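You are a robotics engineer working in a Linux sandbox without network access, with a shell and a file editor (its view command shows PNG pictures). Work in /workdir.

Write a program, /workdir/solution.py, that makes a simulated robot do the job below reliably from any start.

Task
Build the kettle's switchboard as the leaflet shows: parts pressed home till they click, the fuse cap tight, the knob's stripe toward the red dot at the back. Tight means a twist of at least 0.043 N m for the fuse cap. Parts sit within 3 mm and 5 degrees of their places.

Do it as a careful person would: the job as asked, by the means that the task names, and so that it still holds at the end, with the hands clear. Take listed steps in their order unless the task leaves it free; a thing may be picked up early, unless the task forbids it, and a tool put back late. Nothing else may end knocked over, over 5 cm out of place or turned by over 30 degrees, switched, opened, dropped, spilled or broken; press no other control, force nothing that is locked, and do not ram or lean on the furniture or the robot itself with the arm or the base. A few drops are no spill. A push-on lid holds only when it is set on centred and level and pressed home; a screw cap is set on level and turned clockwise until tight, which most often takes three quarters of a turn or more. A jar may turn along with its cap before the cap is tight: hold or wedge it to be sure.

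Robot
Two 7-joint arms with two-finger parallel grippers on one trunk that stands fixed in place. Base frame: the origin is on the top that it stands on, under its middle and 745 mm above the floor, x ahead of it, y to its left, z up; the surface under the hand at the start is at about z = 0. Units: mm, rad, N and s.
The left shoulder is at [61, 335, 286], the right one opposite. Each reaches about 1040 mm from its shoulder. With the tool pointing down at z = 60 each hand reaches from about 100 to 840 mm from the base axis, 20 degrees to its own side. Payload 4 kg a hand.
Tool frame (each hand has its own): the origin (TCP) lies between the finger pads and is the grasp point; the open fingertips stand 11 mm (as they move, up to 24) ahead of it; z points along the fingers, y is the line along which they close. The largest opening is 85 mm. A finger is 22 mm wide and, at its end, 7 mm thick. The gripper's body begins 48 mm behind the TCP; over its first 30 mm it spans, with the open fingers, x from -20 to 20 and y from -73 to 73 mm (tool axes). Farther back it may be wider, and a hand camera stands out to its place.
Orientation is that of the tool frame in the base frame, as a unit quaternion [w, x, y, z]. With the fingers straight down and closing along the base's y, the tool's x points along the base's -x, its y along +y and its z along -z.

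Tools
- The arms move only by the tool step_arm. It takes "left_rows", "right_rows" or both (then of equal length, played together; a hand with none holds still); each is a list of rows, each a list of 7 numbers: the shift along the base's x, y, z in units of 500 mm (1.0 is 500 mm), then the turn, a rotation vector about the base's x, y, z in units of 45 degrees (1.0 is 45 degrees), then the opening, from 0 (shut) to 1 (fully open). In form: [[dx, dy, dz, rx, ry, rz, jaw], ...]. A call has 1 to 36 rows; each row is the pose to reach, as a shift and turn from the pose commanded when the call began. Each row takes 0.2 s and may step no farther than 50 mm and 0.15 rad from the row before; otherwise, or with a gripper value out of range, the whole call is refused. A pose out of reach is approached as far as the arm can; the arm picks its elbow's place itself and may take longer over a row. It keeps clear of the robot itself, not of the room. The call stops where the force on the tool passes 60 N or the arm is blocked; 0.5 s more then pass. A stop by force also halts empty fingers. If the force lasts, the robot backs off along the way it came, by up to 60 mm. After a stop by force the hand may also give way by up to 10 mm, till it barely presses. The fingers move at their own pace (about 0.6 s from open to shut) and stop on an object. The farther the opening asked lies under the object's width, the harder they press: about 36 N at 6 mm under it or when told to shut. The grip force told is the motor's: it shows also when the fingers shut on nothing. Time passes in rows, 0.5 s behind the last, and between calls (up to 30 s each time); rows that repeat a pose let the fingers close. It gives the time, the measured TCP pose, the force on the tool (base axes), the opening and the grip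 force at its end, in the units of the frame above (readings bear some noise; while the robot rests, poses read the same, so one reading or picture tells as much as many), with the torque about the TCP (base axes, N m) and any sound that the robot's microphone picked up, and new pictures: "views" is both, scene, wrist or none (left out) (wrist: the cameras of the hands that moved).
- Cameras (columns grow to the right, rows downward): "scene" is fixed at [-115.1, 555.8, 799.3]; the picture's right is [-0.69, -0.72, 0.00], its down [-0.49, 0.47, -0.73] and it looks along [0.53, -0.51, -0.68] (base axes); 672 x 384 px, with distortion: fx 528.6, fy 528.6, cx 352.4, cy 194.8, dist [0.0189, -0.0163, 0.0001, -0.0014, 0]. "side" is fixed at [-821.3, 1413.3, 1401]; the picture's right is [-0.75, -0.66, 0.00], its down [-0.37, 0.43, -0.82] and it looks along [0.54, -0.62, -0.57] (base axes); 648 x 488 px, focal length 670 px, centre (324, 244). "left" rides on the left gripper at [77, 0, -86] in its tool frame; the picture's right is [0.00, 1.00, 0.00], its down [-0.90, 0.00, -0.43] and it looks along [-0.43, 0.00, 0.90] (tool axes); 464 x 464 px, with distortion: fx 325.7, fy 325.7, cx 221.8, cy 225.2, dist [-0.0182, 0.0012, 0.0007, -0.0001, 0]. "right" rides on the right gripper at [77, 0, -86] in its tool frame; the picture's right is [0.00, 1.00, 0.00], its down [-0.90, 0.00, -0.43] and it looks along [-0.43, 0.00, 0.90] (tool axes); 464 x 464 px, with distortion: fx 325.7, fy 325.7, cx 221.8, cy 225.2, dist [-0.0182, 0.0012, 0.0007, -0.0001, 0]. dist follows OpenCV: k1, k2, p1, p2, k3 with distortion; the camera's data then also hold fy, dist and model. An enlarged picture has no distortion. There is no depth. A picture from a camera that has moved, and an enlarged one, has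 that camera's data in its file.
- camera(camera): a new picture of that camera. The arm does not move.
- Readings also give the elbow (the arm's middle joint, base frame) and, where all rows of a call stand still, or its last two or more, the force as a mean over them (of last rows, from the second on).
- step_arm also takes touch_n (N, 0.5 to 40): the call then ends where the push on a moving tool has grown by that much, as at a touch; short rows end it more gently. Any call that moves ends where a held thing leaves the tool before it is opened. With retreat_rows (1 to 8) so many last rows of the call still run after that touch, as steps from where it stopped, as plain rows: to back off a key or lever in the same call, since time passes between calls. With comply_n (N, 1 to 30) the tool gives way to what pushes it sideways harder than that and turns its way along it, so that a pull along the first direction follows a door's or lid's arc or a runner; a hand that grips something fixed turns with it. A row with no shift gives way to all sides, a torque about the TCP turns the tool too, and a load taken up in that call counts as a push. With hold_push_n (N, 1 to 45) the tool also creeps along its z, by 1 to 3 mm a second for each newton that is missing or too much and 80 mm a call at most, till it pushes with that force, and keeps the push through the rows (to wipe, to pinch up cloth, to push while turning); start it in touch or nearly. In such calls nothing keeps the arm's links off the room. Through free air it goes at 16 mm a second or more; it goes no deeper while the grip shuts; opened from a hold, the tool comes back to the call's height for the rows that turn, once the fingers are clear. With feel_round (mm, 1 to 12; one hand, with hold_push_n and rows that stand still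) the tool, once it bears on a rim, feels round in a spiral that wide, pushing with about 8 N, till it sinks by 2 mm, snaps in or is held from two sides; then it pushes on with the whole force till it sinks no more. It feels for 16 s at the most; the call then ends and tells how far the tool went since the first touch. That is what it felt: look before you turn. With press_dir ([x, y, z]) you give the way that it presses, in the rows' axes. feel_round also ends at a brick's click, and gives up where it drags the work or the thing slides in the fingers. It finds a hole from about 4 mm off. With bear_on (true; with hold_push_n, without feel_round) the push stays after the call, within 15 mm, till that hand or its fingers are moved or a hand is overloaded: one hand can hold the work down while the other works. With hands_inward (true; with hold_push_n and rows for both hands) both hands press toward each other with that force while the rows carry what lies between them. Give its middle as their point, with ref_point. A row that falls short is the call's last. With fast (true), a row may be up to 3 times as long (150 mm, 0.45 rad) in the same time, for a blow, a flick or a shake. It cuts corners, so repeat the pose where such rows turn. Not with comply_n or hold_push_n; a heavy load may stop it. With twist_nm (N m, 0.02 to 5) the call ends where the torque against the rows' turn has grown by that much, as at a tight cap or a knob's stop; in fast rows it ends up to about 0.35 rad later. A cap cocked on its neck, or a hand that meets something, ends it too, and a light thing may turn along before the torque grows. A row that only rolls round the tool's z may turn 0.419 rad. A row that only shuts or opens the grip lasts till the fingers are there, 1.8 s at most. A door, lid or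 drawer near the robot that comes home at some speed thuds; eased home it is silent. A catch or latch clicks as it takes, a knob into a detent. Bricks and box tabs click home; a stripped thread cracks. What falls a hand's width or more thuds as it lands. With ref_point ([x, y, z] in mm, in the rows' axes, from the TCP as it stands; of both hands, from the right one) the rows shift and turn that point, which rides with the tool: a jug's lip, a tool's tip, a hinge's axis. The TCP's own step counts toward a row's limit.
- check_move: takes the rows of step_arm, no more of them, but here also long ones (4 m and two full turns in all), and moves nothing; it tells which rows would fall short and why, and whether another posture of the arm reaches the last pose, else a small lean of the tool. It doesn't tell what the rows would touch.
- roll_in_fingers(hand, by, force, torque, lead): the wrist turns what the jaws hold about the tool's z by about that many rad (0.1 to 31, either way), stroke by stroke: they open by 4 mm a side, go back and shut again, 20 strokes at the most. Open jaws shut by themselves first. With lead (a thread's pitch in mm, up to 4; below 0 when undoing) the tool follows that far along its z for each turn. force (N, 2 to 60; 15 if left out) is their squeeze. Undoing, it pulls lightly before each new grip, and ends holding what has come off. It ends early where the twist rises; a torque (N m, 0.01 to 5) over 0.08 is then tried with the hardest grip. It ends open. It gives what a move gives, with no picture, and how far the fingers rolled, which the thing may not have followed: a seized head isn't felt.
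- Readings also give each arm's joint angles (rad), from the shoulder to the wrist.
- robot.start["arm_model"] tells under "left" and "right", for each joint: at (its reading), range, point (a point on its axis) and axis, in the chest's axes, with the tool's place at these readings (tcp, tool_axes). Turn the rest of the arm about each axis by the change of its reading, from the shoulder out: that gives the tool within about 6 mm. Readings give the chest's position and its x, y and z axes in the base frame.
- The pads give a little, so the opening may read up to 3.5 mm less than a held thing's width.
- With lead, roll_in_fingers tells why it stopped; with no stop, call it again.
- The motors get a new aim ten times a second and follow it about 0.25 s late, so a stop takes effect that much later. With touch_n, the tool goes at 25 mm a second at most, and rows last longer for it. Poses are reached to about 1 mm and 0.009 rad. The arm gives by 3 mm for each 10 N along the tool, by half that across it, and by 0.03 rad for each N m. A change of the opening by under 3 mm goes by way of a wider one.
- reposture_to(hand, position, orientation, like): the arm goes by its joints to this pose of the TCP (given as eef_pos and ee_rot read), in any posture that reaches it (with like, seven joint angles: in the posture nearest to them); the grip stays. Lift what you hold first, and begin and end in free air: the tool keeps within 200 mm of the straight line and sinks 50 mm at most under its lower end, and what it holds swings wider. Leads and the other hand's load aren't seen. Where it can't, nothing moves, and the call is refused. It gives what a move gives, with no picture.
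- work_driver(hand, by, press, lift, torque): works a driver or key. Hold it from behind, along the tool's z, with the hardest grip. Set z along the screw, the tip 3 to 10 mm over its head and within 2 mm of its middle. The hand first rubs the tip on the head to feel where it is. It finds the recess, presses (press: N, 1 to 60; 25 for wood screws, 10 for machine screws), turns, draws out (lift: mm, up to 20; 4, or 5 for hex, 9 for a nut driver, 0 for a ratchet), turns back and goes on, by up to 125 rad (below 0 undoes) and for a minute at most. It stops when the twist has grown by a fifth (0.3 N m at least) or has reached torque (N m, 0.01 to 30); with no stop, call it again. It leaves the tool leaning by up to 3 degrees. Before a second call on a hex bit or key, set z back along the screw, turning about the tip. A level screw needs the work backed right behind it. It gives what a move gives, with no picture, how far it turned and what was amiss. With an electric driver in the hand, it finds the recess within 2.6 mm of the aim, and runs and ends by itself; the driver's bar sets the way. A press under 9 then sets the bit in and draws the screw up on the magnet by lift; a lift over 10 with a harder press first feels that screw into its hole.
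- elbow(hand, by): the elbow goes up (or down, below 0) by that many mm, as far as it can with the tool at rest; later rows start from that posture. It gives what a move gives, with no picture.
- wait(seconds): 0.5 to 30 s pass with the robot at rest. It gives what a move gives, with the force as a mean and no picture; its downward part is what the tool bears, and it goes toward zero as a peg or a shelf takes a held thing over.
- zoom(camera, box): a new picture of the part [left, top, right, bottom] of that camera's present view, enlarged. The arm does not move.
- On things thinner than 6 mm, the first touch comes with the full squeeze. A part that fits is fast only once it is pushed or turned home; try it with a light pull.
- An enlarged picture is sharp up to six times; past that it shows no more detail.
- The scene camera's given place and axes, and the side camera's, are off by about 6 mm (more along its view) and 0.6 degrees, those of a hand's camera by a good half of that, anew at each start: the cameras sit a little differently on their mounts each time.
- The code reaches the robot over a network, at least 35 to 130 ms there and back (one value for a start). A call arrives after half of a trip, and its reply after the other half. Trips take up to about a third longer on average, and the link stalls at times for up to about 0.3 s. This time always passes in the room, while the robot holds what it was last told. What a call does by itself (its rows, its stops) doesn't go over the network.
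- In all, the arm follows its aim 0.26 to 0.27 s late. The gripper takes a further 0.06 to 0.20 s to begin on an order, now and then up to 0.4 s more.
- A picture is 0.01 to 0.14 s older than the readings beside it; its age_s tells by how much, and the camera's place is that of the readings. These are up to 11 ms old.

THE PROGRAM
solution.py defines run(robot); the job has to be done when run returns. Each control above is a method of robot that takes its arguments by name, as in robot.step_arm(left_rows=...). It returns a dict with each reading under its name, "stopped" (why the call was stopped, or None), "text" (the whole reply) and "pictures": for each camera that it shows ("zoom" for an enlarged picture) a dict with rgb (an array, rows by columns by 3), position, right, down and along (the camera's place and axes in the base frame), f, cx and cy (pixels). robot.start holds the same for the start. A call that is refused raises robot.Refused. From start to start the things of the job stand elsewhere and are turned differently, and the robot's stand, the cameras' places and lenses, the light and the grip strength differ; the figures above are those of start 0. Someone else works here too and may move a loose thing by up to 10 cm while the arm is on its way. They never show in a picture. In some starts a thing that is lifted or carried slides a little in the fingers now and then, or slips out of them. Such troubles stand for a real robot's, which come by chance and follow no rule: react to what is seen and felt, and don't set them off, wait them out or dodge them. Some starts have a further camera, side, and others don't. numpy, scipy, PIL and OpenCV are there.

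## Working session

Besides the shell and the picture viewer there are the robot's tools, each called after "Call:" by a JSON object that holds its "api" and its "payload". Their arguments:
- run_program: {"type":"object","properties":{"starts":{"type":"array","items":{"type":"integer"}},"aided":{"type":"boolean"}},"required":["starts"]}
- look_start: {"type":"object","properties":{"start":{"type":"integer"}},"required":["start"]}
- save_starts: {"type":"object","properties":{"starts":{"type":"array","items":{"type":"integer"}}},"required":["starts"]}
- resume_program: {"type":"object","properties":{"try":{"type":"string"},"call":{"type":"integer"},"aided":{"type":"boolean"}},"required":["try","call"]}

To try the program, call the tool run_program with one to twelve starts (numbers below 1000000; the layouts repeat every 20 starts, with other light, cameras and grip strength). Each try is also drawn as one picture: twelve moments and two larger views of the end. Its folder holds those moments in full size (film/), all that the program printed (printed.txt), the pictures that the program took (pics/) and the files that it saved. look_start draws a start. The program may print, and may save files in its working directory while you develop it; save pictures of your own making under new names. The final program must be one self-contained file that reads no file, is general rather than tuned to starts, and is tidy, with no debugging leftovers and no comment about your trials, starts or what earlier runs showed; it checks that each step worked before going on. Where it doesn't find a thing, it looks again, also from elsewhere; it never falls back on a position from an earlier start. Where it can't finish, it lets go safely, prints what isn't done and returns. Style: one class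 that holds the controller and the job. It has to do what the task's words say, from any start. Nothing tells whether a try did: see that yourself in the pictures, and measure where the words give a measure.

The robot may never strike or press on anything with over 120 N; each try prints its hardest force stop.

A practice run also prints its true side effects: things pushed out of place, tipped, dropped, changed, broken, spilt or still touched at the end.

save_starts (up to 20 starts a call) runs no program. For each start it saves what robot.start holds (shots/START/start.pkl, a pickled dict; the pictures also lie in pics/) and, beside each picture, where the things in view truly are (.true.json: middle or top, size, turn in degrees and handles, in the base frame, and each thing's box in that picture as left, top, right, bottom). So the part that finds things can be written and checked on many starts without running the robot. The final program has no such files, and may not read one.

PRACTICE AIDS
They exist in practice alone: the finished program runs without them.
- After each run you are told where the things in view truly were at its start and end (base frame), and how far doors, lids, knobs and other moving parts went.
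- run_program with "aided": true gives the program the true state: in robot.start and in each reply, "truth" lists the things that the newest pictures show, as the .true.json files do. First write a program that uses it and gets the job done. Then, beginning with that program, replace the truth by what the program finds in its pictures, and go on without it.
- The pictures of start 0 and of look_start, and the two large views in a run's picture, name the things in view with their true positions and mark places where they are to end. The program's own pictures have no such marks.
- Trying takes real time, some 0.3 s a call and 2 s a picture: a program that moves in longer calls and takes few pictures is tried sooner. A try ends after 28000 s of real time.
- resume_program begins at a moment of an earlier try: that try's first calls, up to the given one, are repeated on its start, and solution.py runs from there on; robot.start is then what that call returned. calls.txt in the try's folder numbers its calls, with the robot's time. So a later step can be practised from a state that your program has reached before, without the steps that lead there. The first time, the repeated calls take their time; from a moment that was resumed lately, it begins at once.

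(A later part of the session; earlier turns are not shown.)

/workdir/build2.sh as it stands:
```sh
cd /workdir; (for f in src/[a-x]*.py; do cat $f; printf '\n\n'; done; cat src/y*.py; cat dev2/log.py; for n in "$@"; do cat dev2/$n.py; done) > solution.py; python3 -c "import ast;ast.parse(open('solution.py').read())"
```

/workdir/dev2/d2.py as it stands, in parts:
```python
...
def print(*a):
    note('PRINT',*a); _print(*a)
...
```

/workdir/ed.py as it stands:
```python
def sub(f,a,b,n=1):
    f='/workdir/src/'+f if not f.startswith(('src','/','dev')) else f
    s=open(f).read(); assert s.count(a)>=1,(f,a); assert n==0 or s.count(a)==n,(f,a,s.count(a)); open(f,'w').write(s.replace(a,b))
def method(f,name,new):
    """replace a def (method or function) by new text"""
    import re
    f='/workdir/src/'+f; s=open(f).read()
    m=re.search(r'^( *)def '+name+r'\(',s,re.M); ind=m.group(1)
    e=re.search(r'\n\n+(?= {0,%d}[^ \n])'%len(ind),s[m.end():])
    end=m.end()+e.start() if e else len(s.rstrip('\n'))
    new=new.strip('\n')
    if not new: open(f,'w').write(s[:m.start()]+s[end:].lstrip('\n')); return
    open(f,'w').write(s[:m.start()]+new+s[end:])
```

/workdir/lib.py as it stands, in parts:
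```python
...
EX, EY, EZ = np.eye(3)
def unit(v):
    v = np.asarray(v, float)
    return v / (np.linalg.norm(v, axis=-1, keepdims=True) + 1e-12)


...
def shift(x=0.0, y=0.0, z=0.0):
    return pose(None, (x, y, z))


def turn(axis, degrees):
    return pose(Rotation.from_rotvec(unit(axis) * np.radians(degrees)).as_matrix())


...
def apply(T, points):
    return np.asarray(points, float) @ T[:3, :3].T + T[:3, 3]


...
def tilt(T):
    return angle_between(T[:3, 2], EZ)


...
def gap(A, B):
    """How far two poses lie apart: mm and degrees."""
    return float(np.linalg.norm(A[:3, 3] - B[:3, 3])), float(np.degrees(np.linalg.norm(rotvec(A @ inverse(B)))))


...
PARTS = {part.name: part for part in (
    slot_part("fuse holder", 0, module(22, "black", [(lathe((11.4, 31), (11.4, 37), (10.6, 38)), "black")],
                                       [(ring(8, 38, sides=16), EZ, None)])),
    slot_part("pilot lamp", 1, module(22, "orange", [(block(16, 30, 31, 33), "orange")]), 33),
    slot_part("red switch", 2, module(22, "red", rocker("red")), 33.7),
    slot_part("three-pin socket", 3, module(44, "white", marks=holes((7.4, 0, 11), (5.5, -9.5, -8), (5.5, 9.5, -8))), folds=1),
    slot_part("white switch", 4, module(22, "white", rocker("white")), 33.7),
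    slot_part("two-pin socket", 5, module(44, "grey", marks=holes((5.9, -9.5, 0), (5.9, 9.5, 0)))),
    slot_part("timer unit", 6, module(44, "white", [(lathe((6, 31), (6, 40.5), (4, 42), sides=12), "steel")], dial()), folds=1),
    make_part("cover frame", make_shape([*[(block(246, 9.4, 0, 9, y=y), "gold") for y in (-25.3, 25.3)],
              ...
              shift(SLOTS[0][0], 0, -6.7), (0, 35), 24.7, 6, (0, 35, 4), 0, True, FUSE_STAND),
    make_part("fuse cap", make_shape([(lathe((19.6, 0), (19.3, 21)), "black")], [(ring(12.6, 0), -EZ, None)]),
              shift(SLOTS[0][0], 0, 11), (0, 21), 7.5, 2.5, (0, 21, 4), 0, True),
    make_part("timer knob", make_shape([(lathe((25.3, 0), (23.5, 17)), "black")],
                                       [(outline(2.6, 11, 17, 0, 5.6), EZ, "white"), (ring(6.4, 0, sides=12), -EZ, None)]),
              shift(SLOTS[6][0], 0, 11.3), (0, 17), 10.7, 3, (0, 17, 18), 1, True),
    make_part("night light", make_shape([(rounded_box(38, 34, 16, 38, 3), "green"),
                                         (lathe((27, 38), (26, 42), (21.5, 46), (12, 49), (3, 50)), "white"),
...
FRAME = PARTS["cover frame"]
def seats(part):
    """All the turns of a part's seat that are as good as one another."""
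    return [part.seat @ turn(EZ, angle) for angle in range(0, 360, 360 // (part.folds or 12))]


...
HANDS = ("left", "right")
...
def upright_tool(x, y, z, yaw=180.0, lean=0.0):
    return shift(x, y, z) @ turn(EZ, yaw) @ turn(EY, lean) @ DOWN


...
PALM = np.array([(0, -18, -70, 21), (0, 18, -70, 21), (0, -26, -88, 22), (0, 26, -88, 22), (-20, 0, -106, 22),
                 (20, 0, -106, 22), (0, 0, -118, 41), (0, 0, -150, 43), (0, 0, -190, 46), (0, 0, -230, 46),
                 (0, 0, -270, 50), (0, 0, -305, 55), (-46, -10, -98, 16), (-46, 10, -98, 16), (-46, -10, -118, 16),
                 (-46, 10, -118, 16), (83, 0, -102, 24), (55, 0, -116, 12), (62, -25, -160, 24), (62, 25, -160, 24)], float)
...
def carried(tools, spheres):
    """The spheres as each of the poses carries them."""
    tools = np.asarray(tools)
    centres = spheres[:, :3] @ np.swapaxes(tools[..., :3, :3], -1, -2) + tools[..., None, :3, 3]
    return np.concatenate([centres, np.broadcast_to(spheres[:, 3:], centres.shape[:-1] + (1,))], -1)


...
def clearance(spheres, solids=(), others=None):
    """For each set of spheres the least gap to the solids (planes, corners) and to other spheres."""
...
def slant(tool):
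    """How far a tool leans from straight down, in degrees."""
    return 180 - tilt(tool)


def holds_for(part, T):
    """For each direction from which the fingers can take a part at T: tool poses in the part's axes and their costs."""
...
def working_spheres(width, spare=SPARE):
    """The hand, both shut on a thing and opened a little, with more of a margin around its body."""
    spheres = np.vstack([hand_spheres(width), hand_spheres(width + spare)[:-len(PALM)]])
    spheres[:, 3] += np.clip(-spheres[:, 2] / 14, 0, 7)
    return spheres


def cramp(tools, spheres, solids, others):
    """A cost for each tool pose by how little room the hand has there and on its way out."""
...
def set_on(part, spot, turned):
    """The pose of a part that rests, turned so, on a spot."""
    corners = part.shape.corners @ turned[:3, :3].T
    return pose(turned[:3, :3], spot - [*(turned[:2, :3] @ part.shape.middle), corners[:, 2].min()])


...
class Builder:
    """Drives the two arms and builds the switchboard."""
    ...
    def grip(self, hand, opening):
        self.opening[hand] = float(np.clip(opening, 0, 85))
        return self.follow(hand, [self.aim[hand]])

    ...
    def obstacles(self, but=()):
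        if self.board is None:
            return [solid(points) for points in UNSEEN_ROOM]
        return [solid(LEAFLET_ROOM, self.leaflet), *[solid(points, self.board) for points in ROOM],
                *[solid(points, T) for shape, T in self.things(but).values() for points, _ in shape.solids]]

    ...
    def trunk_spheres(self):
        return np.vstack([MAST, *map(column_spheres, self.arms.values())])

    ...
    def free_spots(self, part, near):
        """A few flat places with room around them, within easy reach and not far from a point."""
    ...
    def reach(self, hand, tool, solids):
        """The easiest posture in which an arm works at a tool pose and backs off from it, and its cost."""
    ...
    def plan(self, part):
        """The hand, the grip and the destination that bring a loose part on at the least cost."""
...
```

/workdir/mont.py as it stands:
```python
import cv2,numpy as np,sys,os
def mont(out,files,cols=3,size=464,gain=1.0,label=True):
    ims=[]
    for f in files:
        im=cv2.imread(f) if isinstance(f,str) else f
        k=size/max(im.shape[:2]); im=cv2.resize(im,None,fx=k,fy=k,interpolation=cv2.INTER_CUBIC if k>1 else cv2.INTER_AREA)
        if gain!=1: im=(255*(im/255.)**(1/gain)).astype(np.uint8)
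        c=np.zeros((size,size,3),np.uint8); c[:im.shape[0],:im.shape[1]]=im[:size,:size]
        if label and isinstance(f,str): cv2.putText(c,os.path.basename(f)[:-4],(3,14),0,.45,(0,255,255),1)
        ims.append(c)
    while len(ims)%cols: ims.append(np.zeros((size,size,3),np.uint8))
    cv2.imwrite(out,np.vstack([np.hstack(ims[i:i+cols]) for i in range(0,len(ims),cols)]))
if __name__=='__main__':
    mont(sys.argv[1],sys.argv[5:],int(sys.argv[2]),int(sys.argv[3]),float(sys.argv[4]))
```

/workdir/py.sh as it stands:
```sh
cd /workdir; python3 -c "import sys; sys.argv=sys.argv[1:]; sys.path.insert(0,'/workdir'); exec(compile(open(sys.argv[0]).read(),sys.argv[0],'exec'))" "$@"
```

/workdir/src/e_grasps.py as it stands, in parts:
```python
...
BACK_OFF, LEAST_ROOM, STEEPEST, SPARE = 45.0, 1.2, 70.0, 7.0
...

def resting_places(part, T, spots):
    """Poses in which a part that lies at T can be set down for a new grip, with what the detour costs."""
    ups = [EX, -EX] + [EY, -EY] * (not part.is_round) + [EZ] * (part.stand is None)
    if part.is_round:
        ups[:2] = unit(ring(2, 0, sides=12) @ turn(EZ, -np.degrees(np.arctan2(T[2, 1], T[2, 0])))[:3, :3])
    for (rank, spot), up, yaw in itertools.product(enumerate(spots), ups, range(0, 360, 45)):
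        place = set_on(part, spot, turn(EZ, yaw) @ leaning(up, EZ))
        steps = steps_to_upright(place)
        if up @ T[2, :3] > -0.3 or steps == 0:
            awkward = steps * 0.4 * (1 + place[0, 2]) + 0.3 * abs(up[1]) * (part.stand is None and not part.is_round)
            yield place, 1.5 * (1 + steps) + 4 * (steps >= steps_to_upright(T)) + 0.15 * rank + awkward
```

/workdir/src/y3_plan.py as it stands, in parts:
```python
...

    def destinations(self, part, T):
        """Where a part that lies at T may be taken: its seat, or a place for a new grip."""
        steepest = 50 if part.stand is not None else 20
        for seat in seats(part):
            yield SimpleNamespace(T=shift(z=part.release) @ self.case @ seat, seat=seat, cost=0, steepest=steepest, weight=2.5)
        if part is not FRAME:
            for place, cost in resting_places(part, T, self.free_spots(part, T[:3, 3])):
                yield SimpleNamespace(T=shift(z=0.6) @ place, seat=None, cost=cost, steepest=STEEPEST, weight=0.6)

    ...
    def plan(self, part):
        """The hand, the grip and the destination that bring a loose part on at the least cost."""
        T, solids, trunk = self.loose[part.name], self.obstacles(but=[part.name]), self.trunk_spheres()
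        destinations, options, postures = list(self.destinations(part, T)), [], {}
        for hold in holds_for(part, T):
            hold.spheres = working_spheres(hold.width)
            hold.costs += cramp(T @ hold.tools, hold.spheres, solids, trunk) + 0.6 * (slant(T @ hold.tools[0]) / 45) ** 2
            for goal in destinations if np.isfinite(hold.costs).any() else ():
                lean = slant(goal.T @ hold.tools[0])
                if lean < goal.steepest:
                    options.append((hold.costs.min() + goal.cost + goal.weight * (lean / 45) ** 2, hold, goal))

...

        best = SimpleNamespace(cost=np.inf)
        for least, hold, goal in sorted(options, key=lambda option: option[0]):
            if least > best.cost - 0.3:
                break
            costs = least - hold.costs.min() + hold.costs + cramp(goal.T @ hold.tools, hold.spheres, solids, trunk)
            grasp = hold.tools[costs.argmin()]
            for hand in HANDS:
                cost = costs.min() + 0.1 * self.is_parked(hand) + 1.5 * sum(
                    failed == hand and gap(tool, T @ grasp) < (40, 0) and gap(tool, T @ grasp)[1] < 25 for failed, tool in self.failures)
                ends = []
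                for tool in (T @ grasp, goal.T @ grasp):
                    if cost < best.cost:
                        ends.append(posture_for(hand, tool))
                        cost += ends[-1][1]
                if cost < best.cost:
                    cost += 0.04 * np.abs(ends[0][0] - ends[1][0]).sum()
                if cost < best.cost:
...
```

```bash
cd /workdir; cat > /tmp/p1.py <<'EOF'
from dbg import *
import lib
st=pickle.load(open('shots/0/start.pkl','rb'))
b=Builder(SimpleNamespace(start=st,Refused=ValueError))
b.board=shift(340,-10,9)@turn(EZ,-90); b.case=shift(380,-10,59)@turn(EZ,-90); b.leaflet=shift(515,-110,0)@turn(EZ,-90)
names=list(PARTS)
def _p(T): return f"{np.round(T[:3,3]).tolist()} tilt {tilt(T):.0f}"
for name,R,spot in (('pilot lamp',turn(EY,90),(300,250,9)),('white switch',turn(EZ,70)@turn(EY,90),(200,-250,9)),('fuse holder',turn(EZ,20)@turn(EX,155),(470,200,9)),('fuse cap',turn(EZ,40)@turn(EX,90),(300,250,9)),
   ('fuse cap',turn(EX,180),(300,250,9)),('timer knob',turn(EX,90),(300,250,9)),('night light',turn(EZ,30)@turn(EX,135),(300,-250,9)),('night light',turn(EZ,30)@turn(EX,90),(300,-250,9)),('night light',turn(EZ,30),(300,-250,9)),('fuse',turn(EX,90),(300,-250,9)),('timer unit',turn(EX,180),(300,-250,9)),('timer unit',turn(EX,90),(300,-250,9)),('timer knob',turn(EX,0),(300,-250,9))):
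    part=PARTS[name]; b.built=names[:names.index(name)]; b.loose={name:set_on(part,np.array(spot,float),R)}
    print(name,_p(b.loose[name]))
    for k in range(4):
        t=time.time()
        try: p=b.plan(part)
        except RuntimeError as e: print('   ',e); break
        print('   ',p.hand,f"cost {p.cost:.1f} w {p.width:.0f} slant {slant(b.loose[name]@p.grasp):.0f}->{slant(p.goal.T@p.grasp):.0f}",'seat' if p.goal.seat is not None else 'rest',_p(p.goal.T),f"{time.time()-t:.1f}s")
        if p.goal.seat is not None: break
        b.loose[name]=shift(z=-.6)@p.goal.T
EOF
sh py.sh /tmp/p1.py
```

```text
pilot lamp [284.0, 250.0, 20.0] tilt 90
    left cost 3.6 w 40 slant 45->45 rest [284.0, 248.0, 10.0] tilt 0 3.2s
    right cost 0.6 w 40 slant 0->0 seat [380.0, 68.0, 49.0] tilt 0 1.9s
white switch [194.0, -266.0, 20.0] tilt 90
    left cost 3.7 w 40 slant 60->30 rest [224.0, -268.0, 10.0] tilt 0 4.5s
    left cost 0.6 w 40 slant 0->0 seat [380.0, -22.0, 49.0] tilt 0 1.7s
fuse holder [467.0, 208.0, 46.0] tilt 155
    left cost 4.5 w 22 slant 35->30 rest [399.0, 212.0, 29.0] tilt 90 0.8s
    right cost 3.4 w 22 slant 45->45 rest [344.0, 212.0, 10.0] tilt 0 3.0s
    left cost 0.2 w 22 slant 0->0 seat [380.0, 91.0, 49.0] tilt 0 1.1s
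fuse cap [293.0, 258.0, 19.0] tilt 90
    left cost 4.3 w 20 slant 45->45 rest [296.0, 260.0, 10.0] tilt 0 4.0s
    right cost 0.9 w 20 slant 0->0 seat [380.0, 91.0, 72.0] tilt 0 5.7s
fuse cap [300.0, 250.0, 30.0] tilt 180
    right cost 5.7 w 20 slant 45->45 rest [306.0, 245.0, 19.0] tilt 90 21.5s
    right cost 7.7 w 20 slant 0->0 rest [318.0, 245.0, 19.0] tilt 90 2.1s
    left cost 7.7 w 20 slant 0->0 rest [330.0, 245.0, 19.0] tilt 90 2.0s
    left cost 7.5 w 20 slant 0->0 rest [342.0, 245.0, 19.0] tilt 90 2.4s
timer knob [300.0, 258.0, 22.0] tilt 90
    right cost 4.4 w 25 slant 30->60 rest [296.0, 260.0, 10.0] tilt 0 6.1s
    right cost 1.2 w 25 slant 0->0 seat [380.0, -100.0, 73.0] tilt 0 6.0s
night light [291.0, -235.0, 49.0] tilt 135
    right cost 3.6 w 38 slant 30->15 rest [321.0, -232.0, 27.0] tilt 90 1.9s
    left cost 7.1 w 38 slant 0->0 rest [345.0, -232.0, 27.0] tilt 90 0.9s
    left cost 7.1 w 38 slant 0->0 rest [357.0, -232.0, 27.0] tilt 90 1.0s
    left cost 7.1 w 38 slant 0->0 rest [357.0, -232.0, 27.0] tilt 90 0.9s
night light [288.0, -228.0, 26.0] tilt 90
    right cost 3.0 w 38 slant 60->30 seat [380.0, -55.0, 61.0] tilt 0 1.2s
night light [300.0, -250.0, 9.0] tilt 0
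    left cost 0.0 w 34 slant 0->0 seat [380.0, -55.0, 61.0] tilt 0 1.9s
fuse [300.0, -232.0, 12.0] tilt 90
    right cost 4.7 w 6 slant 60->30 seat [380.0, 91.0, 58.0] tilt 0 2.4s
timer unit [300.0, -250.0, 51.0] tilt 180
    right cost 4.9 w 40 slant 45->45 rest [317.0, -244.0, 31.0] tilt 90 2.2s
    left cost 7.2 w 40 slant 0->0 rest [341.0, -244.0, 31.0] tilt 90 0.7s
    right cost 7.1 w 40 slant 0->0 rest [353.0, -244.0, 31.0] tilt 90 1.8s
    right cost 7.1 w 40 slant 0->0 rest [353.0, -244.0, 31.0] tilt 90 1.7s
timer unit [300.0, -229.0, 29.0] tilt 90
    right cost 3.3 w 44 slant 45->45 rest [296.0, -232.0, 10.0] tilt 0 3.6s
    left cost 0.2 w 40 slant 0->0 seat [380.0, -100.0, 49.0] tilt 0 2.0s
timer knob [300.0, -250.0, 9.0] tilt 0
    left cost 1.0 w 25 slant 0->0 seat [380.0, -100.0, 73.0] tilt 0 5.7s
```

```bash
cd /workdir; cat > /tmp/p2.py <<'EOF'
exec(open('/tmp/p1.py').read().split('for name,R,spot')[0])
name='timer unit'; part=PARTS[name]; b.built=names[:names.index(name)]
b.loose={name:set_on(part,np.array((300,-250,9.)),turn(EX,180))}
p=b.plan(part); T=shift(z=-.6)@p.goal.T; print(T); b.loose[name]=T
solids=b.obstacles(but=[name])
for hold in holds_for(part,T):
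    c=hold.costs+cramp(T@hold.tools,working_spheres(hold.width),solids,b.trunk_spheres())
    tool=T@hold.tools[c.argmin()]
    print(hold.width,round(slant(tool)),round(slant(hold.tools[0])),c.min().round(2),tool[:3,2],[round(b.reach(h,tool,solids)[1],2) for h in HANDS] if np.isfinite(c.min()) else '')
print(b.free_spots(part,T[:3,3]))
EOF
sh py.sh /tmp/p2.py
```

```text
[[   0.      0.     -1.    317.  ]
 [   0.      1.      0.   -244.  ]
 [   1.      0.      0.     30.85]
 [   0.      0.      0.      1.  ]]
39.7 60 30 inf [ 0.866  0.    -0.5  ] 
39.7 45 45 inf [ 0.707  0.    -0.707] 
39.7 30 60 inf [ 0.5    0.    -0.866] 
39.7 15 75 0.07 [ 0.259  0.    -0.966] [np.float64(0.09), inf]
39.7 0 90 0.05 [-0.  0. -1.] [np.float64(0.1), np.float64(0.39)]
39.7 15 105 0.07 [-0.259  0.    -0.966] [np.float64(0.11), np.float64(0.2)]
39.7 30 120 0.12 [-0.5    0.    -0.866] [np.float64(0.12), np.float64(0.24)]
39.7 45 135 0.12 [-0.707  0.    -0.707] [inf, np.float64(0.26)]
39.7 60 150 inf [-0.866  0.    -0.5  ] 
39.7 60 150 inf [-0.866  0.    -0.5  ] 
39.7 45 135 0.11 [-0.707  0.    -0.707] [inf, np.float64(0.01)]
39.7 30 120 0.13 [-0.5    0.    -0.866] [np.float64(0.04), np.float64(0.01)]
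39.7 15 105 0.07 [-0.259  0.    -0.966] [np.float64(0.04), np.float64(0.01)]
39.7 0 90 0.04 [-0.  0. -1.] [np.float64(0.06), np.float64(0.29)]
39.7 15 75 0.07 [ 0.259  0.    -0.966] [np.float64(0.08), inf]
39.7 30 60 inf [ 0.5    0.    -0.866] 
39.7 45 45 inf [ 0.707  0.    -0.707] 
39.7 60 30 inf [ 0.866  0.    -0.5  ] 
[array([ 320., -244.,    9.]), array([ 236., -208.,    9.]), array([ 284., -328.,    9.])]
```

```bash
cd /workdir; python3 - <<'EOF'
from ed import *
sub('e_grasps.py','''            awkward = steps * 0.4 * (1 + place[0, 2]) + 0.3 * abs(up[1]) * (part.stand is None and not part.is_round)
''','''            awkward = steps * 0.5 * abs(place[0, 2]) + 0.3 * abs(up[1]) * (part.stand is None and not part.is_round)
''')
sub('e_grasps.py','''def resting_places(''','''def righting_tools(part, T):
    """The two poses, half way between level and upright, in which a hand would take a lying part to stand it up."""
    middle, yaw = apply(T, part.shape.middle), np.degrees(np.arctan2(T[1, 2], T[0, 2]))
    return np.array([upright_tool(*middle + 22 * unit(T[:3, 2] + EZ), yaw, 45) @ turn(EZ, roll) for roll in (0, 180)])


def resting_places(''')
method('y3_plan.py','destinations','''
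    def destinations(self, part, T, solids):
        """Where a part that lies at T may be taken: its seat, or a place for a new grip."""
        for seat in seats(part):
            yield SimpleNamespace(T=shift(z=part.release) @ self.case @ seat, seat=seat, cost=0, weight=2.5,
                                  steepest=20 if part.stand is None else 50)
        room_to_right = {}
        for place, cost in () if part is FRAME else resting_places(part, T, self.free_spots(part, T[:3, 3])):
            tools = righting_tools(part, place)
            key = (*np.round(tools[0, :2, 3] / 30), *np.round(place[:3, 2], 1))
            if key not in room_to_right:
                room_to_right[key] = tilt(place) < 45 or clearance(carried(tools, PALM), solids, self.trunk_spheres()).max() > 22
            if room_to_right[key]:
                yield SimpleNamespace(T=shift(z=0.6) @ place, seat=None, cost=cost, weight=0.6, steepest=STEEPEST)
''')
sub('y3_plan.py','list(self.destinations(part, T))','list(self.destinations(part, T, solids))')
sub('y3_plan.py','''1.5 * sum(
                    failed == hand and gap(tool, T @ grasp) < (40, 0) and gap(tool, T @ grasp)[1] < 25 for failed, tool in self.failures)''','''1.5 * sum(
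                    failed == hand and np.less(gap(tool, T @ grasp), (40, 25)).all() for failed, tool in self.failures)''')
EOF
sh py.sh /tmp/p1.py
```

```text
pilot lamp [284.0, 250.0, 20.0] tilt 90
    left cost 3.6 w 40 slant 45->45 rest [284.0, 248.0, 10.0] tilt 0 2.7s
    right cost 0.6 w 40 slant 0->0 seat [380.0, 68.0, 49.0] tilt 0 1.3s
white switch [194.0, -266.0, 20.0] tilt 90
    left cost 3.7 w 40 slant 60->30 rest [224.0, -268.0, 10.0] tilt 0 3.5s
    left cost 0.6 w 40 slant 0->0 seat [380.0, -22.0, 49.0] tilt 0 1.7s
fuse holder [467.0, 208.0, 46.0] tilt 155
    left cost 4.6 w 22 slant 35->30 rest [380.0, 193.0, 29.0] tilt 90 1.1s
    left cost 3.3 w 22 slant 45->45 rest [344.0, 212.0, 10.0] tilt 0 2.2s
    left cost 0.2 w 22 slant 0->0 seat [380.0, 91.0, 49.0] tilt 0 1.0s
fuse cap [293.0, 258.0, 19.0] tilt 90
    left cost 4.3 w 20 slant 45->45 rest [296.0, 260.0, 10.0] tilt 0 4.0s
    right cost 0.9 w 20 slant 0->0 seat [380.0, 91.0, 72.0] tilt 0 6.3s
fuse cap [300.0, 250.0, 30.0] tilt 180
    right cost 5.8 w 20 slant 45->45 rest [293.0, 238.0, 19.0] tilt 90 26.6s
    left cost 4.2 w 20 slant 45->45 rest [296.0, 236.0, 10.0] tilt 0 6.8s
    right cost 0.9 w 20 slant 0->0 seat [380.0, 91.0, 72.0] tilt 0 6.7s
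timer knob [300.0, 258.0, 22.0] tilt 90
    right cost 4.4 w 25 slant 30->60 rest [296.0, 260.0, 10.0] tilt 0 6.6s
    right cost 1.2 w 25 slant 0->0 seat [380.0, -100.0, 73.0] tilt 0 6.5s
night light [291.0, -235.0, 49.0] tilt 135
    right cost 3.6 w 38 slant 30->15 rest [296.0, -207.0, 27.0] tilt 90 2.1s
    right cost 3.0 w 38 slant 60->30 seat [380.0, -55.0, 61.0] tilt 0 1.3s
night light [288.0, -228.0, 26.0] tilt 90
    right cost 3.0 w 38 slant 60->30 seat [380.0, -55.0, 61.0] tilt 0 1.3s
night light [300.0, -250.0, 9.0] tilt 0
    left cost 0.0 w 34 slant 0->0 seat [380.0, -55.0, 61.0] tilt 0 2.0s
fuse [300.0, -232.0, 12.0] tilt 90
    right cost 4.7 w 6 slant 60->30 seat [380.0, 91.0, 58.0] tilt 0 2.7s
timer unit [300.0, -250.0, 51.0] tilt 180
    right cost 4.9 w 40 slant 45->45 rest [296.0, -265.0, 31.0] tilt 90 2.6s
    left cost 3.3 w 40 slant 45->45 rest [296.0, -268.0, 10.0] tilt 0 4.9s
    left cost 0.4 w 40 slant 0->0 seat [380.0, -100.0, 49.0] tilt 0 2.0s
timer unit [300.0, -229.0, 29.0] tilt 90
    right cost 3.3 w 44 slant 45->45 rest [296.0, -232.0, 10.0] tilt 0 3.9s
    left cost 0.2 w 40 slant 0->0 seat [380.0, -100.0, 49.0] tilt 0 2.2s
timer knob [300.0, -250.0, 9.0] tilt 0
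    left cost 1.0 w 25 slant 0->0 seat [380.0, -100.0, 73.0] tilt 0 6.7s
```

```bash
cd /workdir; sh build2.sh d2
```

```text
(no output)
```

Call:
{"api": "run_program", "payload": {"starts": [2,3,4,5,6,7,8,9,10,11,12,15], "aided": true}}

```text
start 2: the simulator could not run this start; take another

start 3: the simulator could not run this start; take another

start 4: the simulator could not run this start; take another

start 5: the program ran to its end; ended at 1031 s after 591 calls; force stops 0; side effects: none; picture: runs/022_start5/film.png
truly, at the start (base frame, mm): fuse middle [385.0, 200.0, 27.0], turned -90.0 degrees; fuse holder middle [78.0, 110.0, 19.0], turned -146.0 degrees; pilot lamp middle [190.0, -337.0, 26.0], turned -38.0 degrees; red switch middle [303.0, -280.0, 26.0], turned -109.0 degrees; three-pin socket middle [178.0, 166.0, 25.0], turned -112.0 degrees; white switch middle [188.0, 86.0, 26.0], turned -175.0 degrees; two-pin socket middle [180.0, 233.0, 25.0], turned 177.0 degrees; timer unit middle [312.0, -345.0, 30.0], turned -61.0 degrees; cover frame middle [205.0, -110.0, 24.0], turned -90.0 degrees; fuse cap middle [257.0, 213.0, 20.0], turned 111.0 degrees; timer knob middle [404.0, -335.0, 18.0], turned -52.0 degrees; night light middle [409.0, -517.0, 25.0], turned -159.0 degrees; switchboard case middle [330.0, -110.0, 34.0], turned -90.0 degrees; leaflet middle [559.0, -197.0, 133.0], turned -90.0 degrees; green work board middle [290.0, -110.0, 14.0], turned -90.0 degrees
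truly, at the end (base frame, mm): fuse middle [385.0, 200.0, 27.0], turned -90.0 degrees; fuse holder middle [331.0, -9.0, 58.0], turned 90.0 degrees; pilot lamp middle [330.0, -32.0, 56.0], turned -89.0 degrees; red switch middle [331.0, -54.0, 56.0], turned -90.0 degrees; three-pin socket middle [330.0, -88.0, 55.0], turned -90.0 degrees; white switch middle [331.0, -121.0, 56.0], turned 90.0 degrees; two-pin socket middle [330.0, -155.0, 55.0], turned -90.0 degrees; timer unit middle [330.0, -200.0, 60.0], turned -90.0 degrees; cover frame middle [330.0, -110.0, 64.0], turned -90.0 degrees; fuse cap middle [257.0, 213.0, 20.0], turned 111.0 degrees; timer knob middle [404.0, -335.0, 18.0], turned -52.0 degrees; night light middle [409.0, -517.0, 25.0], turned -159.0 degrees; switchboard case middle [330.0, -110.0, 34.0], turned -90.0 degrees; green work board middle [290.0, -110.0, 14.0], turned -90.0 degrees; leaflet middle [559.0, -197.0, 133.0], turned -90.0 degrees
Trouble with the red switch: the way with it is barred.
Trouble with the cover frame: no hand can get at it.
Trouble with the fuse: it is no longer where it was.
Trouble with the fuse: it does not go home.
Trouble with the fuse: it does not go home.
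Trouble with the fuse: it does not go home.
Trouble with the fuse: it does not go home.
dev limit

start 6: the simulator could not run this start; take another

start 7: the program ran to its end; ended at 744 s after 364 calls; force stops 0; side effects: none; picture: runs/022_start7/film.png
truly, at the start (base frame, mm): fuse middle [435.0, 350.0, 27.0], turned -90.0 degrees; fuse holder middle [400.0, 361.0, 28.0], turned -179.0 degrees; pilot lamp middle [336.0, -294.0, 26.0], turned -65.0 degrees; red switch middle [378.0, -222.0, 26.0], turned -167.0 degrees; three-pin socket middle [158.0, 106.0, 16.0], turned -57.0 degrees; white switch middle [168.0, 229.0, 17.0], turned -31.0 degrees; two-pin socket middle [576.0, 300.0, 16.0], turned 174.0 degrees; timer unit middle [303.0, -142.0, 30.0], turned 151.0 degrees; cover frame middle [255.0, 40.0, 24.0], turned -90.0 degrees; fuse cap middle [261.0, 304.0, 20.0], turned 144.0 degrees; timer knob middle [272.0, -328.0, 18.0], turned -157.0 degrees; night light middle [401.0, -365.0, 25.0], turned 173.0 degrees; switchboard case middle [380.0, 40.0, 34.0], turned -90.0 degrees; green work board middle [340.0, 40.0, 14.0], turned -90.0 degrees; leaflet middle [608.0, -65.0, 133.0], turned -91.0 degrees
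truly, at the end (base frame, mm): fuse middle [453.0, 156.0, 12.0], turned 139.0 degrees; fuse holder middle [380.0, 141.0, 58.0], turned 90.0 degrees; pilot lamp middle [380.0, 118.0, 56.0], turned -90.0 degrees; red switch middle [380.0, 96.0, 56.0], turned -91.0 degrees; three-pin socket middle [380.0, 62.0, 55.0], turned -90.0 degrees; white switch middle [380.0, 29.0, 56.0], turned -90.0 degrees; two-pin socket middle [380.0, -5.0, 55.0], turned 90.0 degrees; timer unit middle [380.0, -50.0, 60.0], turned -90.0 degrees; cover frame middle [380.0, 40.0, 64.0], turned -90.0 degrees; fuse cap middle [261.0, 304.0, 20.0], turned 144.0 degrees; timer knob middle [272.0, -328.0, 18.0], turned -157.0 degrees; night light middle [401.0, -365.0, 25.0], turned 173.0 degrees; switchboard case middle [380.0, 40.0, 34.0], turned -90.0 degrees; green work board middle [340.0, 40.0, 14.0], turned -90.0 degrees; leaflet middle [608.0, -65.0, 133.0], turned -91.0 degrees
Trouble with the pilot lamp: the way with it is barred.
Trouble with the pilot lamp: it is no longer where it was.
Trouble with the fuse: it is no longer where it was.
Trouble with the fuse: it is no longer where it was.
Trouble with the fuse: it is no longer where it was.
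Trouble with the fuse: it is no longer where it was.
Trouble with the fuse: it does not go home.
dev limit

start 8: the simulator could not run this start; take another

start 9: the program ran to its end; ended at 1006 s after 507 calls; force stops 0; side effects: none; picture: runs/022_start9/film.png
truly, at the start (base frame, mm): fuse middle [385.0, 200.0, 27.0], turned -90.0 degrees; fuse holder middle [433.0, 153.0, 28.0], turned -99.0 degrees; pilot lamp middle [505.0, -469.0, 17.0], turned 56.0 degrees; red switch middle [227.0, -266.0, 26.0], turned -65.0 degrees; three-pin socket middle [98.0, -184.0, 16.0], turned -105.0 degrees; white switch middle [163.0, 115.0, 26.0], turned 164.0 degrees; two-pin socket middle [302.0, 281.0, 20.0], turned -131.0 degrees; timer unit middle [290.0, -459.0, 30.0], turned 57.0 degrees; cover frame middle [205.0, -110.0, 24.0], turned -90.0 degrees; fuse cap middle [338.0, 159.0, 20.0], turned 144.0 degrees; timer knob middle [338.0, -394.0, 18.0], turned -26.0 degrees; night light middle [426.0, -301.0, 34.0], turned -81.0 degrees; switchboard case middle [330.0, -110.0, 34.0], turned -90.0 degrees; green work board middle [290.0, -110.0, 14.0], turned -90.0 degrees; leaflet middle [560.0, -210.0, 133.0], turned -90.0 degrees
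truly, at the end (base frame, mm): fuse middle [330.0, -9.0, 70.0], turned -118.0 degrees; fuse holder middle [330.0, -9.0, 58.0], turned -90.0 degrees; red switch middle [330.0, -54.0, 56.0], turned -90.0 degrees; three-pin socket middle [330.0, -88.0, 55.0], turned -90.0 degrees; white switch middle [330.0, -121.0, 56.0], turned 91.0 degrees; two-pin socket middle [330.0, -155.0, 55.0], turned 90.0 degrees; timer unit middle [330.0, -200.0, 60.0], turned -90.0 degrees; cover frame middle [330.0, -110.0, 64.0], turned -90.0 degrees; fuse cap middle [330.0, -9.0, 81.0], turned 90.0 degrees; timer knob middle [330.0, -200.0, 79.0], turned -94.0 degrees; night light middle [330.0, -155.0, 79.0], turned -90.0 degrees; leaflet middle [560.0, -210.0, 133.0], turned -90.0 degrees; switchboard case middle [330.0, -110.0, 34.0], turned -90.0 degrees; green work board middle [290.0, -110.0, 14.0], turned -90.0 degrees
Trouble with the fuse: it is no longer where it was.
Trouble with the fuse: it is not seen in its place.
Trouble with the fuse: it is not seen in its place.
Trouble with the fuse: it is not seen in its place.
The switchboard is built.

start 10: the program ran to its end; ended at 322 s after 157 calls; force stops 0; side effects: none; picture: runs/022_start10/film.png
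truly, at the start (base frame, mm): fuse middle [385.0, 250.0, 27.0], turned -90.0 degrees; fuse holder middle [512.0, 69.0, 19.0], turned 79.0 degrees; pilot lamp middle [113.0, 3.0, 17.0], turned 161.0 degrees; red switch middle [363.0, -241.0, 26.0], turned -117.0 degrees; three-pin socket middle [50.0, 208.0, 16.0], turned -37.0 degrees; white switch middle [223.0, 179.0, 26.0], turned -14.0 degrees; two-pin socket middle [414.0, 321.0, 22.0], turned -54.0 degrees; timer unit middle [120.0, -108.0, 26.0], turned -46.0 degrees; cover frame middle [205.0, -60.0, 24.0], turned -90.0 degrees; fuse cap middle [309.0, 276.0, 20.0], turned -84.0 degrees; timer knob middle [350.0, -323.0, 18.0], turned 37.0 degrees; night light middle [466.0, -505.0, 23.0], turned 128.0 degrees; switchboard case middle [330.0, -60.0, 34.0], turned -90.0 degrees; leaflet middle [558.0, -167.0, 133.0], turned -88.0 degrees; green work board middle [290.0, -60.0, 14.0], turned -90.0 degrees
truly, at the end (base frame, mm): fuse middle [385.0, 250.0, 27.0], turned -90.0 degrees; fuse holder middle [266.0, 196.0, 29.0], turned -122.0 degrees; pilot lamp middle [113.0, 3.0, 17.0], turned 161.0 degrees; red switch middle [363.0, -241.0, 26.0], turned -117.0 degrees; three-pin socket middle [50.0, 208.0, 16.0], turned -37.0 degrees; white switch middle [223.0, 179.0, 26.0], turned -14.0 degrees; two-pin socket middle [414.0, 321.0, 22.0], turned -54.0 degrees; timer unit middle [120.0, -108.0, 26.0], turned -46.0 degrees; cover frame middle [205.0, -60.0, 24.0], turned -90.0 degrees; fuse cap middle [309.0, 276.0, 20.0], turned -84.0 degrees; timer knob middle [350.0, -323.0, 18.0], turned 37.0 degrees; night light middle [466.0, -505.0, 23.0], turned 128.0 degrees; leaflet middle [558.0, -167.0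, 133.0], turned -88.0 degrees; green work board middle [290.0, -60.0, 14.0], turned -90.0 degrees
Trouble with the fuse holder: the way with it is barred.
Trouble with the fuse holder: the way with it is barred.
Trouble with the fuse holder: the way to it is barred.
Trouble with the fuse holder: it is no longer where it was.
dev limit

start 11: the simulator could not run this start; take another

start 12: the simulator could not run this start; take another

start 15: the program ran to its end; ended at 914 s after 420 calls; force stops 0; side effects: none; picture: runs/022_start15/film.png
truly, at the start (base frame, mm): fuse middle [435.0, 300.0, 27.0], turned -90.0 degrees; fuse holder middle [145.0, 56.0, 11.0], turned -5.0 degrees; pilot lamp middle [58.0, -84.0, 17.0], turned -114.0 degrees; red switch middle [372.0, -248.0, 26.0], turned -54.0 degrees; three-pin socket middle [234.0, 331.0, 25.0], turned 109.0 degrees; white switch middle [227.0, 188.0, 26.0], turned -132.0 degrees; two-pin socket middle [191.0, 256.0, 25.0], turned 35.0 degrees; timer unit middle [365.0, -312.0, 30.0], turned 97.0 degrees; cover frame middle [255.0, -10.0, 24.0], turned -90.0 degrees; fuse cap middle [313.0, 306.0, 20.0], turned -172.0 degrees; timer knob middle [415.0, -392.0, 13.0], turned -79.0 degrees; night light middle [475.0, -228.0, 34.0], turned -30.0 degrees; switchboard case middle [380.0, -10.0, 34.0], turned -90.0 degrees; green work board middle [340.0, -10.0, 14.0], turned -90.0 degrees; leaflet middle [610.0, -110.0, 133.0], turned -90.0 degrees
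truly, at the end (base frame, mm): fuse middle [380.0, 91.0, 70.0], turned -116.0 degrees; fuse holder middle [381.0, 91.0, 58.0], turned 90.0 degrees; red switch middle [381.0, 46.0, 56.0], turned -90.0 degrees; three-pin socket middle [381.0, 12.0, 55.0], turned -90.0 degrees; white switch middle [381.0, -21.0, 56.0], turned -90.0 degrees; two-pin socket middle [381.0, -55.0, 55.0], turned 90.0 degrees; timer unit middle [381.0, -99.0, 60.0], turned -91.0 degrees; cover frame middle [381.0, -10.0, 64.0], turned -90.0 degrees; fuse cap middle [381.0, 91.0, 81.0], turned -174.0 degrees; timer knob middle [381.0, -99.0, 79.0], turned -93.0 degrees; night light middle [381.0, -54.0, 79.0], turned -90.0 degrees
Trouble with the fuse holder: it is no longer where it was.
Trouble with the fuse: it is no longer where it was.
The timer knob sits at its depth, but no click was heard.
The switchboard is built.
```

```bash
cd /workdir; ls -d runs/022*; free -m; for s in 5 7 9 10 15; do tail -1 runs/022_start$s/log.txt; ls -la runs/022_start$s/views.pkl | cut -c20-70; done; dmesg 2>/dev/null | tail -5
```

```text
runs/022_start10
runs/022_start11
runs/022_start12
runs/022_start15
runs/022_start2
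runs/022_start3
runs/022_start4
runs/022_start5
runs/022_start6
runs/022_start7
runs/022_start8
runs/022_start9
               total        used        free      shared  buff/cache   available
Mem:            3984         328        3490          13         392        3656
Swap:              0           0           0
real 2673
agent 223869318 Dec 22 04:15 runs/022_start5/views.
real 2172
agent 111932934 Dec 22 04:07 runs/022_start7/views.
real 2673
agent 156567239 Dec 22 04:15 runs/022_start9/views.
real 1355
agent 65033479 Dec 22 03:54 runs/022_start10/views.
real 2513
agent 111183966 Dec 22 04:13 runs/022_start15/views
```

```bash
cd /workdir; for s in 2 3 4 6 8 11 12; do ls -la --time-style=+%H:%M runs/022_start$s | tail -n +4 | awk '{printf "%s(%s,%s) ",$7,$5,$6}'; echo; tail -1 runs/022_start$s/log.txt 2>/dev/null| cut -c1-150; done; stat -c %y runs/022_start5/solution.py
```

```text
.link(4096,03:34) log.txt(7384,03:34) pics(4096,03:34) printed.txt(0,03:30) solution.py(105759,03:30) 
#78 cpu=0.0 zoom right v52 scan [ 320. -387.   20.] 90
.link(4096,03:34) log.txt(7192,03:34) pics(4096,03:34) printed.txt(0,03:30) solution.py(105759,03:30) 
#74 cpu=0.0 zoom right v48 scan [ 169. -235.   20.] 121.46304832085825
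.link(4096,03:34) log.txt(5847,03:34) pics(4096,03:34) printed.txt(0,03:31) solution.py(105759,03:31) 
#56 cpu=0.0 zoom right v33 scan [ 716. -697.   20.] 90
.link(4096,03:34) log.txt(7189,03:34) pics(4096,03:34) printed.txt(0,03:30) solution.py(105759,03:30) 
#74 cpu=0.0 zoom right v48 scan [ 207. -201.   20.] 90
.link(4096,03:34) log.txt(7568,03:34) pics(4096,03:34) printed.txt(0,03:30) solution.py(105759,03:30) 
#80 cpu=0.0 zoom right v54 scan [ 135. -361.   20.] 90
.link(4096,03:34) log.txt(7689,03:34) pics(4096,03:34) printed.txt(0,03:30) solution.py(105759,03:30) 
#84 cpu=0.0 zoom right v59 scan [ 228. -321.   20.] 90
.link(4096,03:34) log.txt(7502,03:34) pics(4096,03:34) printed.txt(0,03:30) solution.py(105759,03:30) 
#80 cpu=0.0 zoom right v54 scan [ 195. -354.   20.] 90
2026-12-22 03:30:45.761153429 +0000
```

```bash
cd /workdir; cat > sm.sh <<'EOF'
# usage: sm.sh run part-regex : summary lines while fitting matching parts
awk -v pat="$2" 'BEGIN{n=split("fuse holder,pilot lamp,red switch,three-pin socket,white switch,two-pin socket,timer unit,cover frame,fuse,fuse cap,timer knob,night light,end",P,",");k=1} /^#/{c=$1} {if (P[k] ~ pat && /^>>|PRINT|REFUSED|Error|File/) print c,$0} /fit ====/{k++}' runs/$1/log.txt | grep -v "sight_case True" | sed -e 's/, /,/g' -e 's/>> //' | cut -c1-${3:-170}
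EOF
sh sm.sh 022_start9 '^fuse$|cap|knob|light'; sh sm.sh 022_start15 '^fuse$|cap|knob|light'
```

```text
#271 plan fuse right cost 0.95 w 6 spare 18 grasp [0.0,0.0,46.32] r[0.0,0.0,-30.0] slant 0 seat [330.0,-8.9,58.3] tilt 0.0 yaw -89.9
#273 look_at_part fuse sup 0.71 col 0.08 [385.1,200.9,9.0] tilt 0.0 yaw -89.2 moved [1.2 1. ]
#273 PRINT Trouble with the fuse: it is no longer where it was.
#281 search fuse night light [425.2,-302.1,9.0] tilt 0.0 yaw -80.7; timer knob [338.8,-394.9,9.0] tilt 0.0 yaw -23.5; fuse cap [338.0,158.9,9.0] tilt 0.0 yaw -156.8; fuse
#281 plan fuse left cost 0.90 w 6 spare 18 grasp [0.0,0.0,46.32] r[-0.0,-0.0,-120.0] slant 0 seat [330.0,-8.9,58.3] tilt 0.0 yaw -119.9
#283 look_at_part fuse sup 0.80 col 0.16 [384.6,200.1,9.0] tilt 0.0 yaw -90.5 moved [0.7 0.7]
#289 sight_held [-0.31,0.21,-46.7] r[0.0,0.0,120.0] sure True at [329.7,-10.0,103.1] tilt 0.3 yaw -120.2
#293 sight_held [-0.21,0.33,-46.7] r[0.0,0.0,120.0] sure True at [331.2,-9.2,80.7] tilt 0.2 yaw -119.8
#303 PRINT Trouble with the fuse: it is not seen in its place.
#342 search fuse night light [425.2,-302.1,9.0] tilt 0.0 yaw -80.7; timer knob [338.8,-394.9,9.0] tilt 0.0 yaw -23.5; fuse cap [340.6,98.6,9.0] tilt 0.0 yaw 78.6; fuse [3
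#349 PRINT Trouble with the fuse: it is not seen in its place.
#385 search fuse night light [425.2,-302.1,9.0] tilt 0.0 yaw -80.7; timer knob [338.8,-394.9,9.0] tilt 0.0 yaw -23.5; fuse cap [340.6,98.6,9.0] tilt 0.0 yaw 78.6; fuse [3
#392 PRINT Trouble with the fuse: it is not seen in its place.
#428 search fuse night light [425.2,-302.1,9.0] tilt 0.0 yaw -80.7; timer knob [338.8,-394.9,9.0] tilt 0.0 yaw -23.5; fuse cap [340.6,98.6,9.0] tilt 0.0 yaw 78.6; fuse [3
#435 confirm True sup 0.84 col 0.14 [0.1,0.6,0.0] tilt 0.0 yaw -0.0
#435 fit ========== fuse done
#435 plan fuse cap right cost 0.86 w 20 spare 18 grasp [0.0,0.0,29.08] r[-0.0,-0.0,-120.0] slant 0 seat [330.2,-9.1,72.5] tilt 0.0 yaw 29.8
#437 look_at_part fuse cap sup 0.68 col 0.92 [340.4,100.4,9.0] tilt 0.0 yaw 77.8 moved [1.8 0.7]
#443 sight_held [0.17,0.11,-28.7] r[0.2,0.1,119.5] sure True at [330.7,-9.9,100.1] tilt 0.3 yaw 29.7
#447 sight_held [-0.12,0.02,-28.7] r[0.2,0.1,119.9] sure True at [329.2,-8.6,82.6] tilt 0.4 yaw 30.7
#461 confirm True sup 0.62 col 0.83 [0.1,0.1,0.0] tilt 0.0 yaw 2.0
#461 fit ========== fuse cap done
#461 plan timer knob right cost 1.01 w 25 spare 18 grasp [0.0,0.0,27.87] r[-0.0,-0.0,-150.0] slant 0 seat [329.6,-199.9,73.3] tilt 0.0 yaw -90.1
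#463 look_at_part timer knob sup 0.80 col 0.93 [338.1,-394.0,9.0] tilt 0.0 yaw -23.3 moved [1.1 0.2]
#469 sight_held [-0.38,-0.03,-28.39] r[0.0,0.0,150.4] sure True at [329.3,-199.8,99.9] tilt 0.4 yaw -89.9
#473 sight_held [-0.33,0.06,-28.37] r[0.0,0.0,150.6] sure True at [331.2,-199.4,84.6] tilt 0.3 yaw -89.5
#483 confirm True sup 0.76 col 0.92 [0.3,0.2,0.0] tilt 0.0 yaw -1.1
#483 fit ========== timer knob done
#483 plan night light right cost -0.03 w 34 spare 18 grasp [0.0,0.0,40.06] r[0.0,0.0,0.0] slant 0 seat [330.3,-154.9,61.0] tilt 0.0 yaw -89.7
#485 look_at_part night light sup 0.79 col 0.76 [426.2,-300.6,9.0] tilt 0.0 yaw -80.5 moved [1.8 0.2]
#491 sight_held [0.91,-0.21,-41.13] r[0.0,-0.0,-0.0] sure False at [329.9,-156.0,98.4] tilt 0.2 yaw -89.7
#495 sight_held [-0.65,-0.11,-40.91] r[0.0,1.6,-0.0] sure False at [330.1,-153.6,73.7] tilt 1.6 yaw -90.2
#506 confirm True sup 0.81 col 0.78 [0.1,0.2,0.0] tilt 0.0 yaw 0.1
#506 fit ========== night light done
#293 plan fuse left cost 0.99 w 6 spare 18 grasp [0.0,0.0,46.32] r[-0.0,-0.0,-90.0] slant 0 seat [380.8,91.1,58.3] tilt 0.0 yaw -120.1
#296 look_at_part fuse sup 0.66 col 0.14 [435.1,300.3,9.0] tilt 0.0 yaw -89.6 moved [0.6 0.7]
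#296 PRINT Trouble with the fuse: it is no longer where it was.
#307 search fuse night light [475.0,-228.7,9.0] tilt 0.0 yaw -30.4; timer knob [414.5,-389.0,5.5] tilt 25.5 yaw -80.3; fuse cap [313.5,305.9,9.0] tilt 0.0 yaw 163.0; fuse
#307 plan fuse left cost 0.89 w 6 spare 18 grasp [0.0,0.0,46.32] r[-0.0,-0.0,-90.0] slant 0 seat [380.8,91.1,58.3] tilt 0.0 yaw -120.1
#310 look_at_part fuse sup 0.58 col 0.37 [428.0,300.0,5.8] tilt 4.9 yaw -94.3 moved [7.8 6.4]
#316 sight_held [-1.15,0.14,-45.72] r[0.3,0.3,90.1] sure False at [381.3,89.4,101.7] tilt 0.1 yaw -119.5
#320 sight_held [-1.75,-0.54,-50.57] r[-17.3,-16.5,86.1] sure False at [381.7,90.6,76.5] tilt 21.9 yaw -123.1
#331 confirm True sup 0.81 col 0.25 [-0.8,-0.5,-0.0] tilt 0.0 yaw 0.3
#331 fit ========== fuse done
#331 plan fuse cap left cost 1.05 w 20 spare 18 grasp [0.0,0.0,29.08] r[0.0,0.0,0.0] slant 0 seat [380.6,90.9,72.5] tilt 0.0 yaw 149.8
#333 look_at_part fuse cap sup 0.73 col 0.91 [313.3,305.6,9.0] tilt 0.0 yaw 163.4 moved [0.4 0.4]
#339 sight_held [1.53,-0.1,-27.3] r[-0.0,0.1,1.1] sure True at [380.1,92.8,102.3] tilt 0.1 yaw 151.0
#343 sight_held [1.55,-0.12,-27.3] r[-0.0,0.1,1.1] sure True at [380.4,90.2,81.5] tilt 0.6 yaw 150.0
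#357 confirm True sup 0.57 col 0.81 [0.2,0.2,0.0] tilt 0.0 yaw 2.4
#357 fit ========== fuse cap done
#357 plan timer knob right cost 1.41 w 25 spare 18 grasp [0.0,0.0,27.87] r[0.0,0.0,180.0] slant 26 seat [381.1,-100.0,73.3] tilt 0.0 yaw -90.0
#360 look_at_part timer knob sup 0.81 col 0.63 [414.7,-391.8,5.0] tilt 17.9 yaw -79.2 moved [2.9 7.9]
#366 sight_held [0.03,0.28,-28.68] r[-5.4,0.1,170.5] sure False at [380.8,-96.6,99.4] tilt 3.6 yaw -99.5
#370 sight_held [0.28,0.28,-28.69] r[-6.3,0.1,168.8] sure False at [379.0,-99.7,84.7] tilt 0.5 yaw -91.7
#380 confirm False sup 0.77 col 0.89 [0.1,0.0,0.0] tilt 0.0 yaw 5.5
#392 PRINT The timer knob sits at its depth,but no click was heard.
#395 confirm True sup 0.77 col 0.89 [0.3,-0.1,-0.0] tilt 0.0 yaw 1.3
#395 fit ========== timer knob done
#395 plan night light right cost 0.05 w 34 spare 18 grasp [0.0,0.0,40.06] r[0.0,0.0,0.0] slant 0 seat [380.1,-55.2,61.0] tilt 0.0 yaw -90.0
#398 look_at_part night light sup 0.76 col 0.79 [474.7,-227.7,9.0] tilt 0.0 yaw -29.9 moved [1.1 0.5]
#404 sight_held [1.48,0.52,-38.9] r[-0.0,-0.1,0.0] sure True at [381.5,-55.3,102.4] tilt 0.1 yaw -89.9
#408 sight_held [1.12,0.46,-38.9] r[-0.0,-0.1,0.0] sure True at [380.9,-54.1,75.0] tilt 0.1 yaw -89.9
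#419 confirm True sup 0.82 col 0.81 [0.3,0.8,0.0] tilt 0.0 yaw 0.2
#419 fit ========== night light done
```

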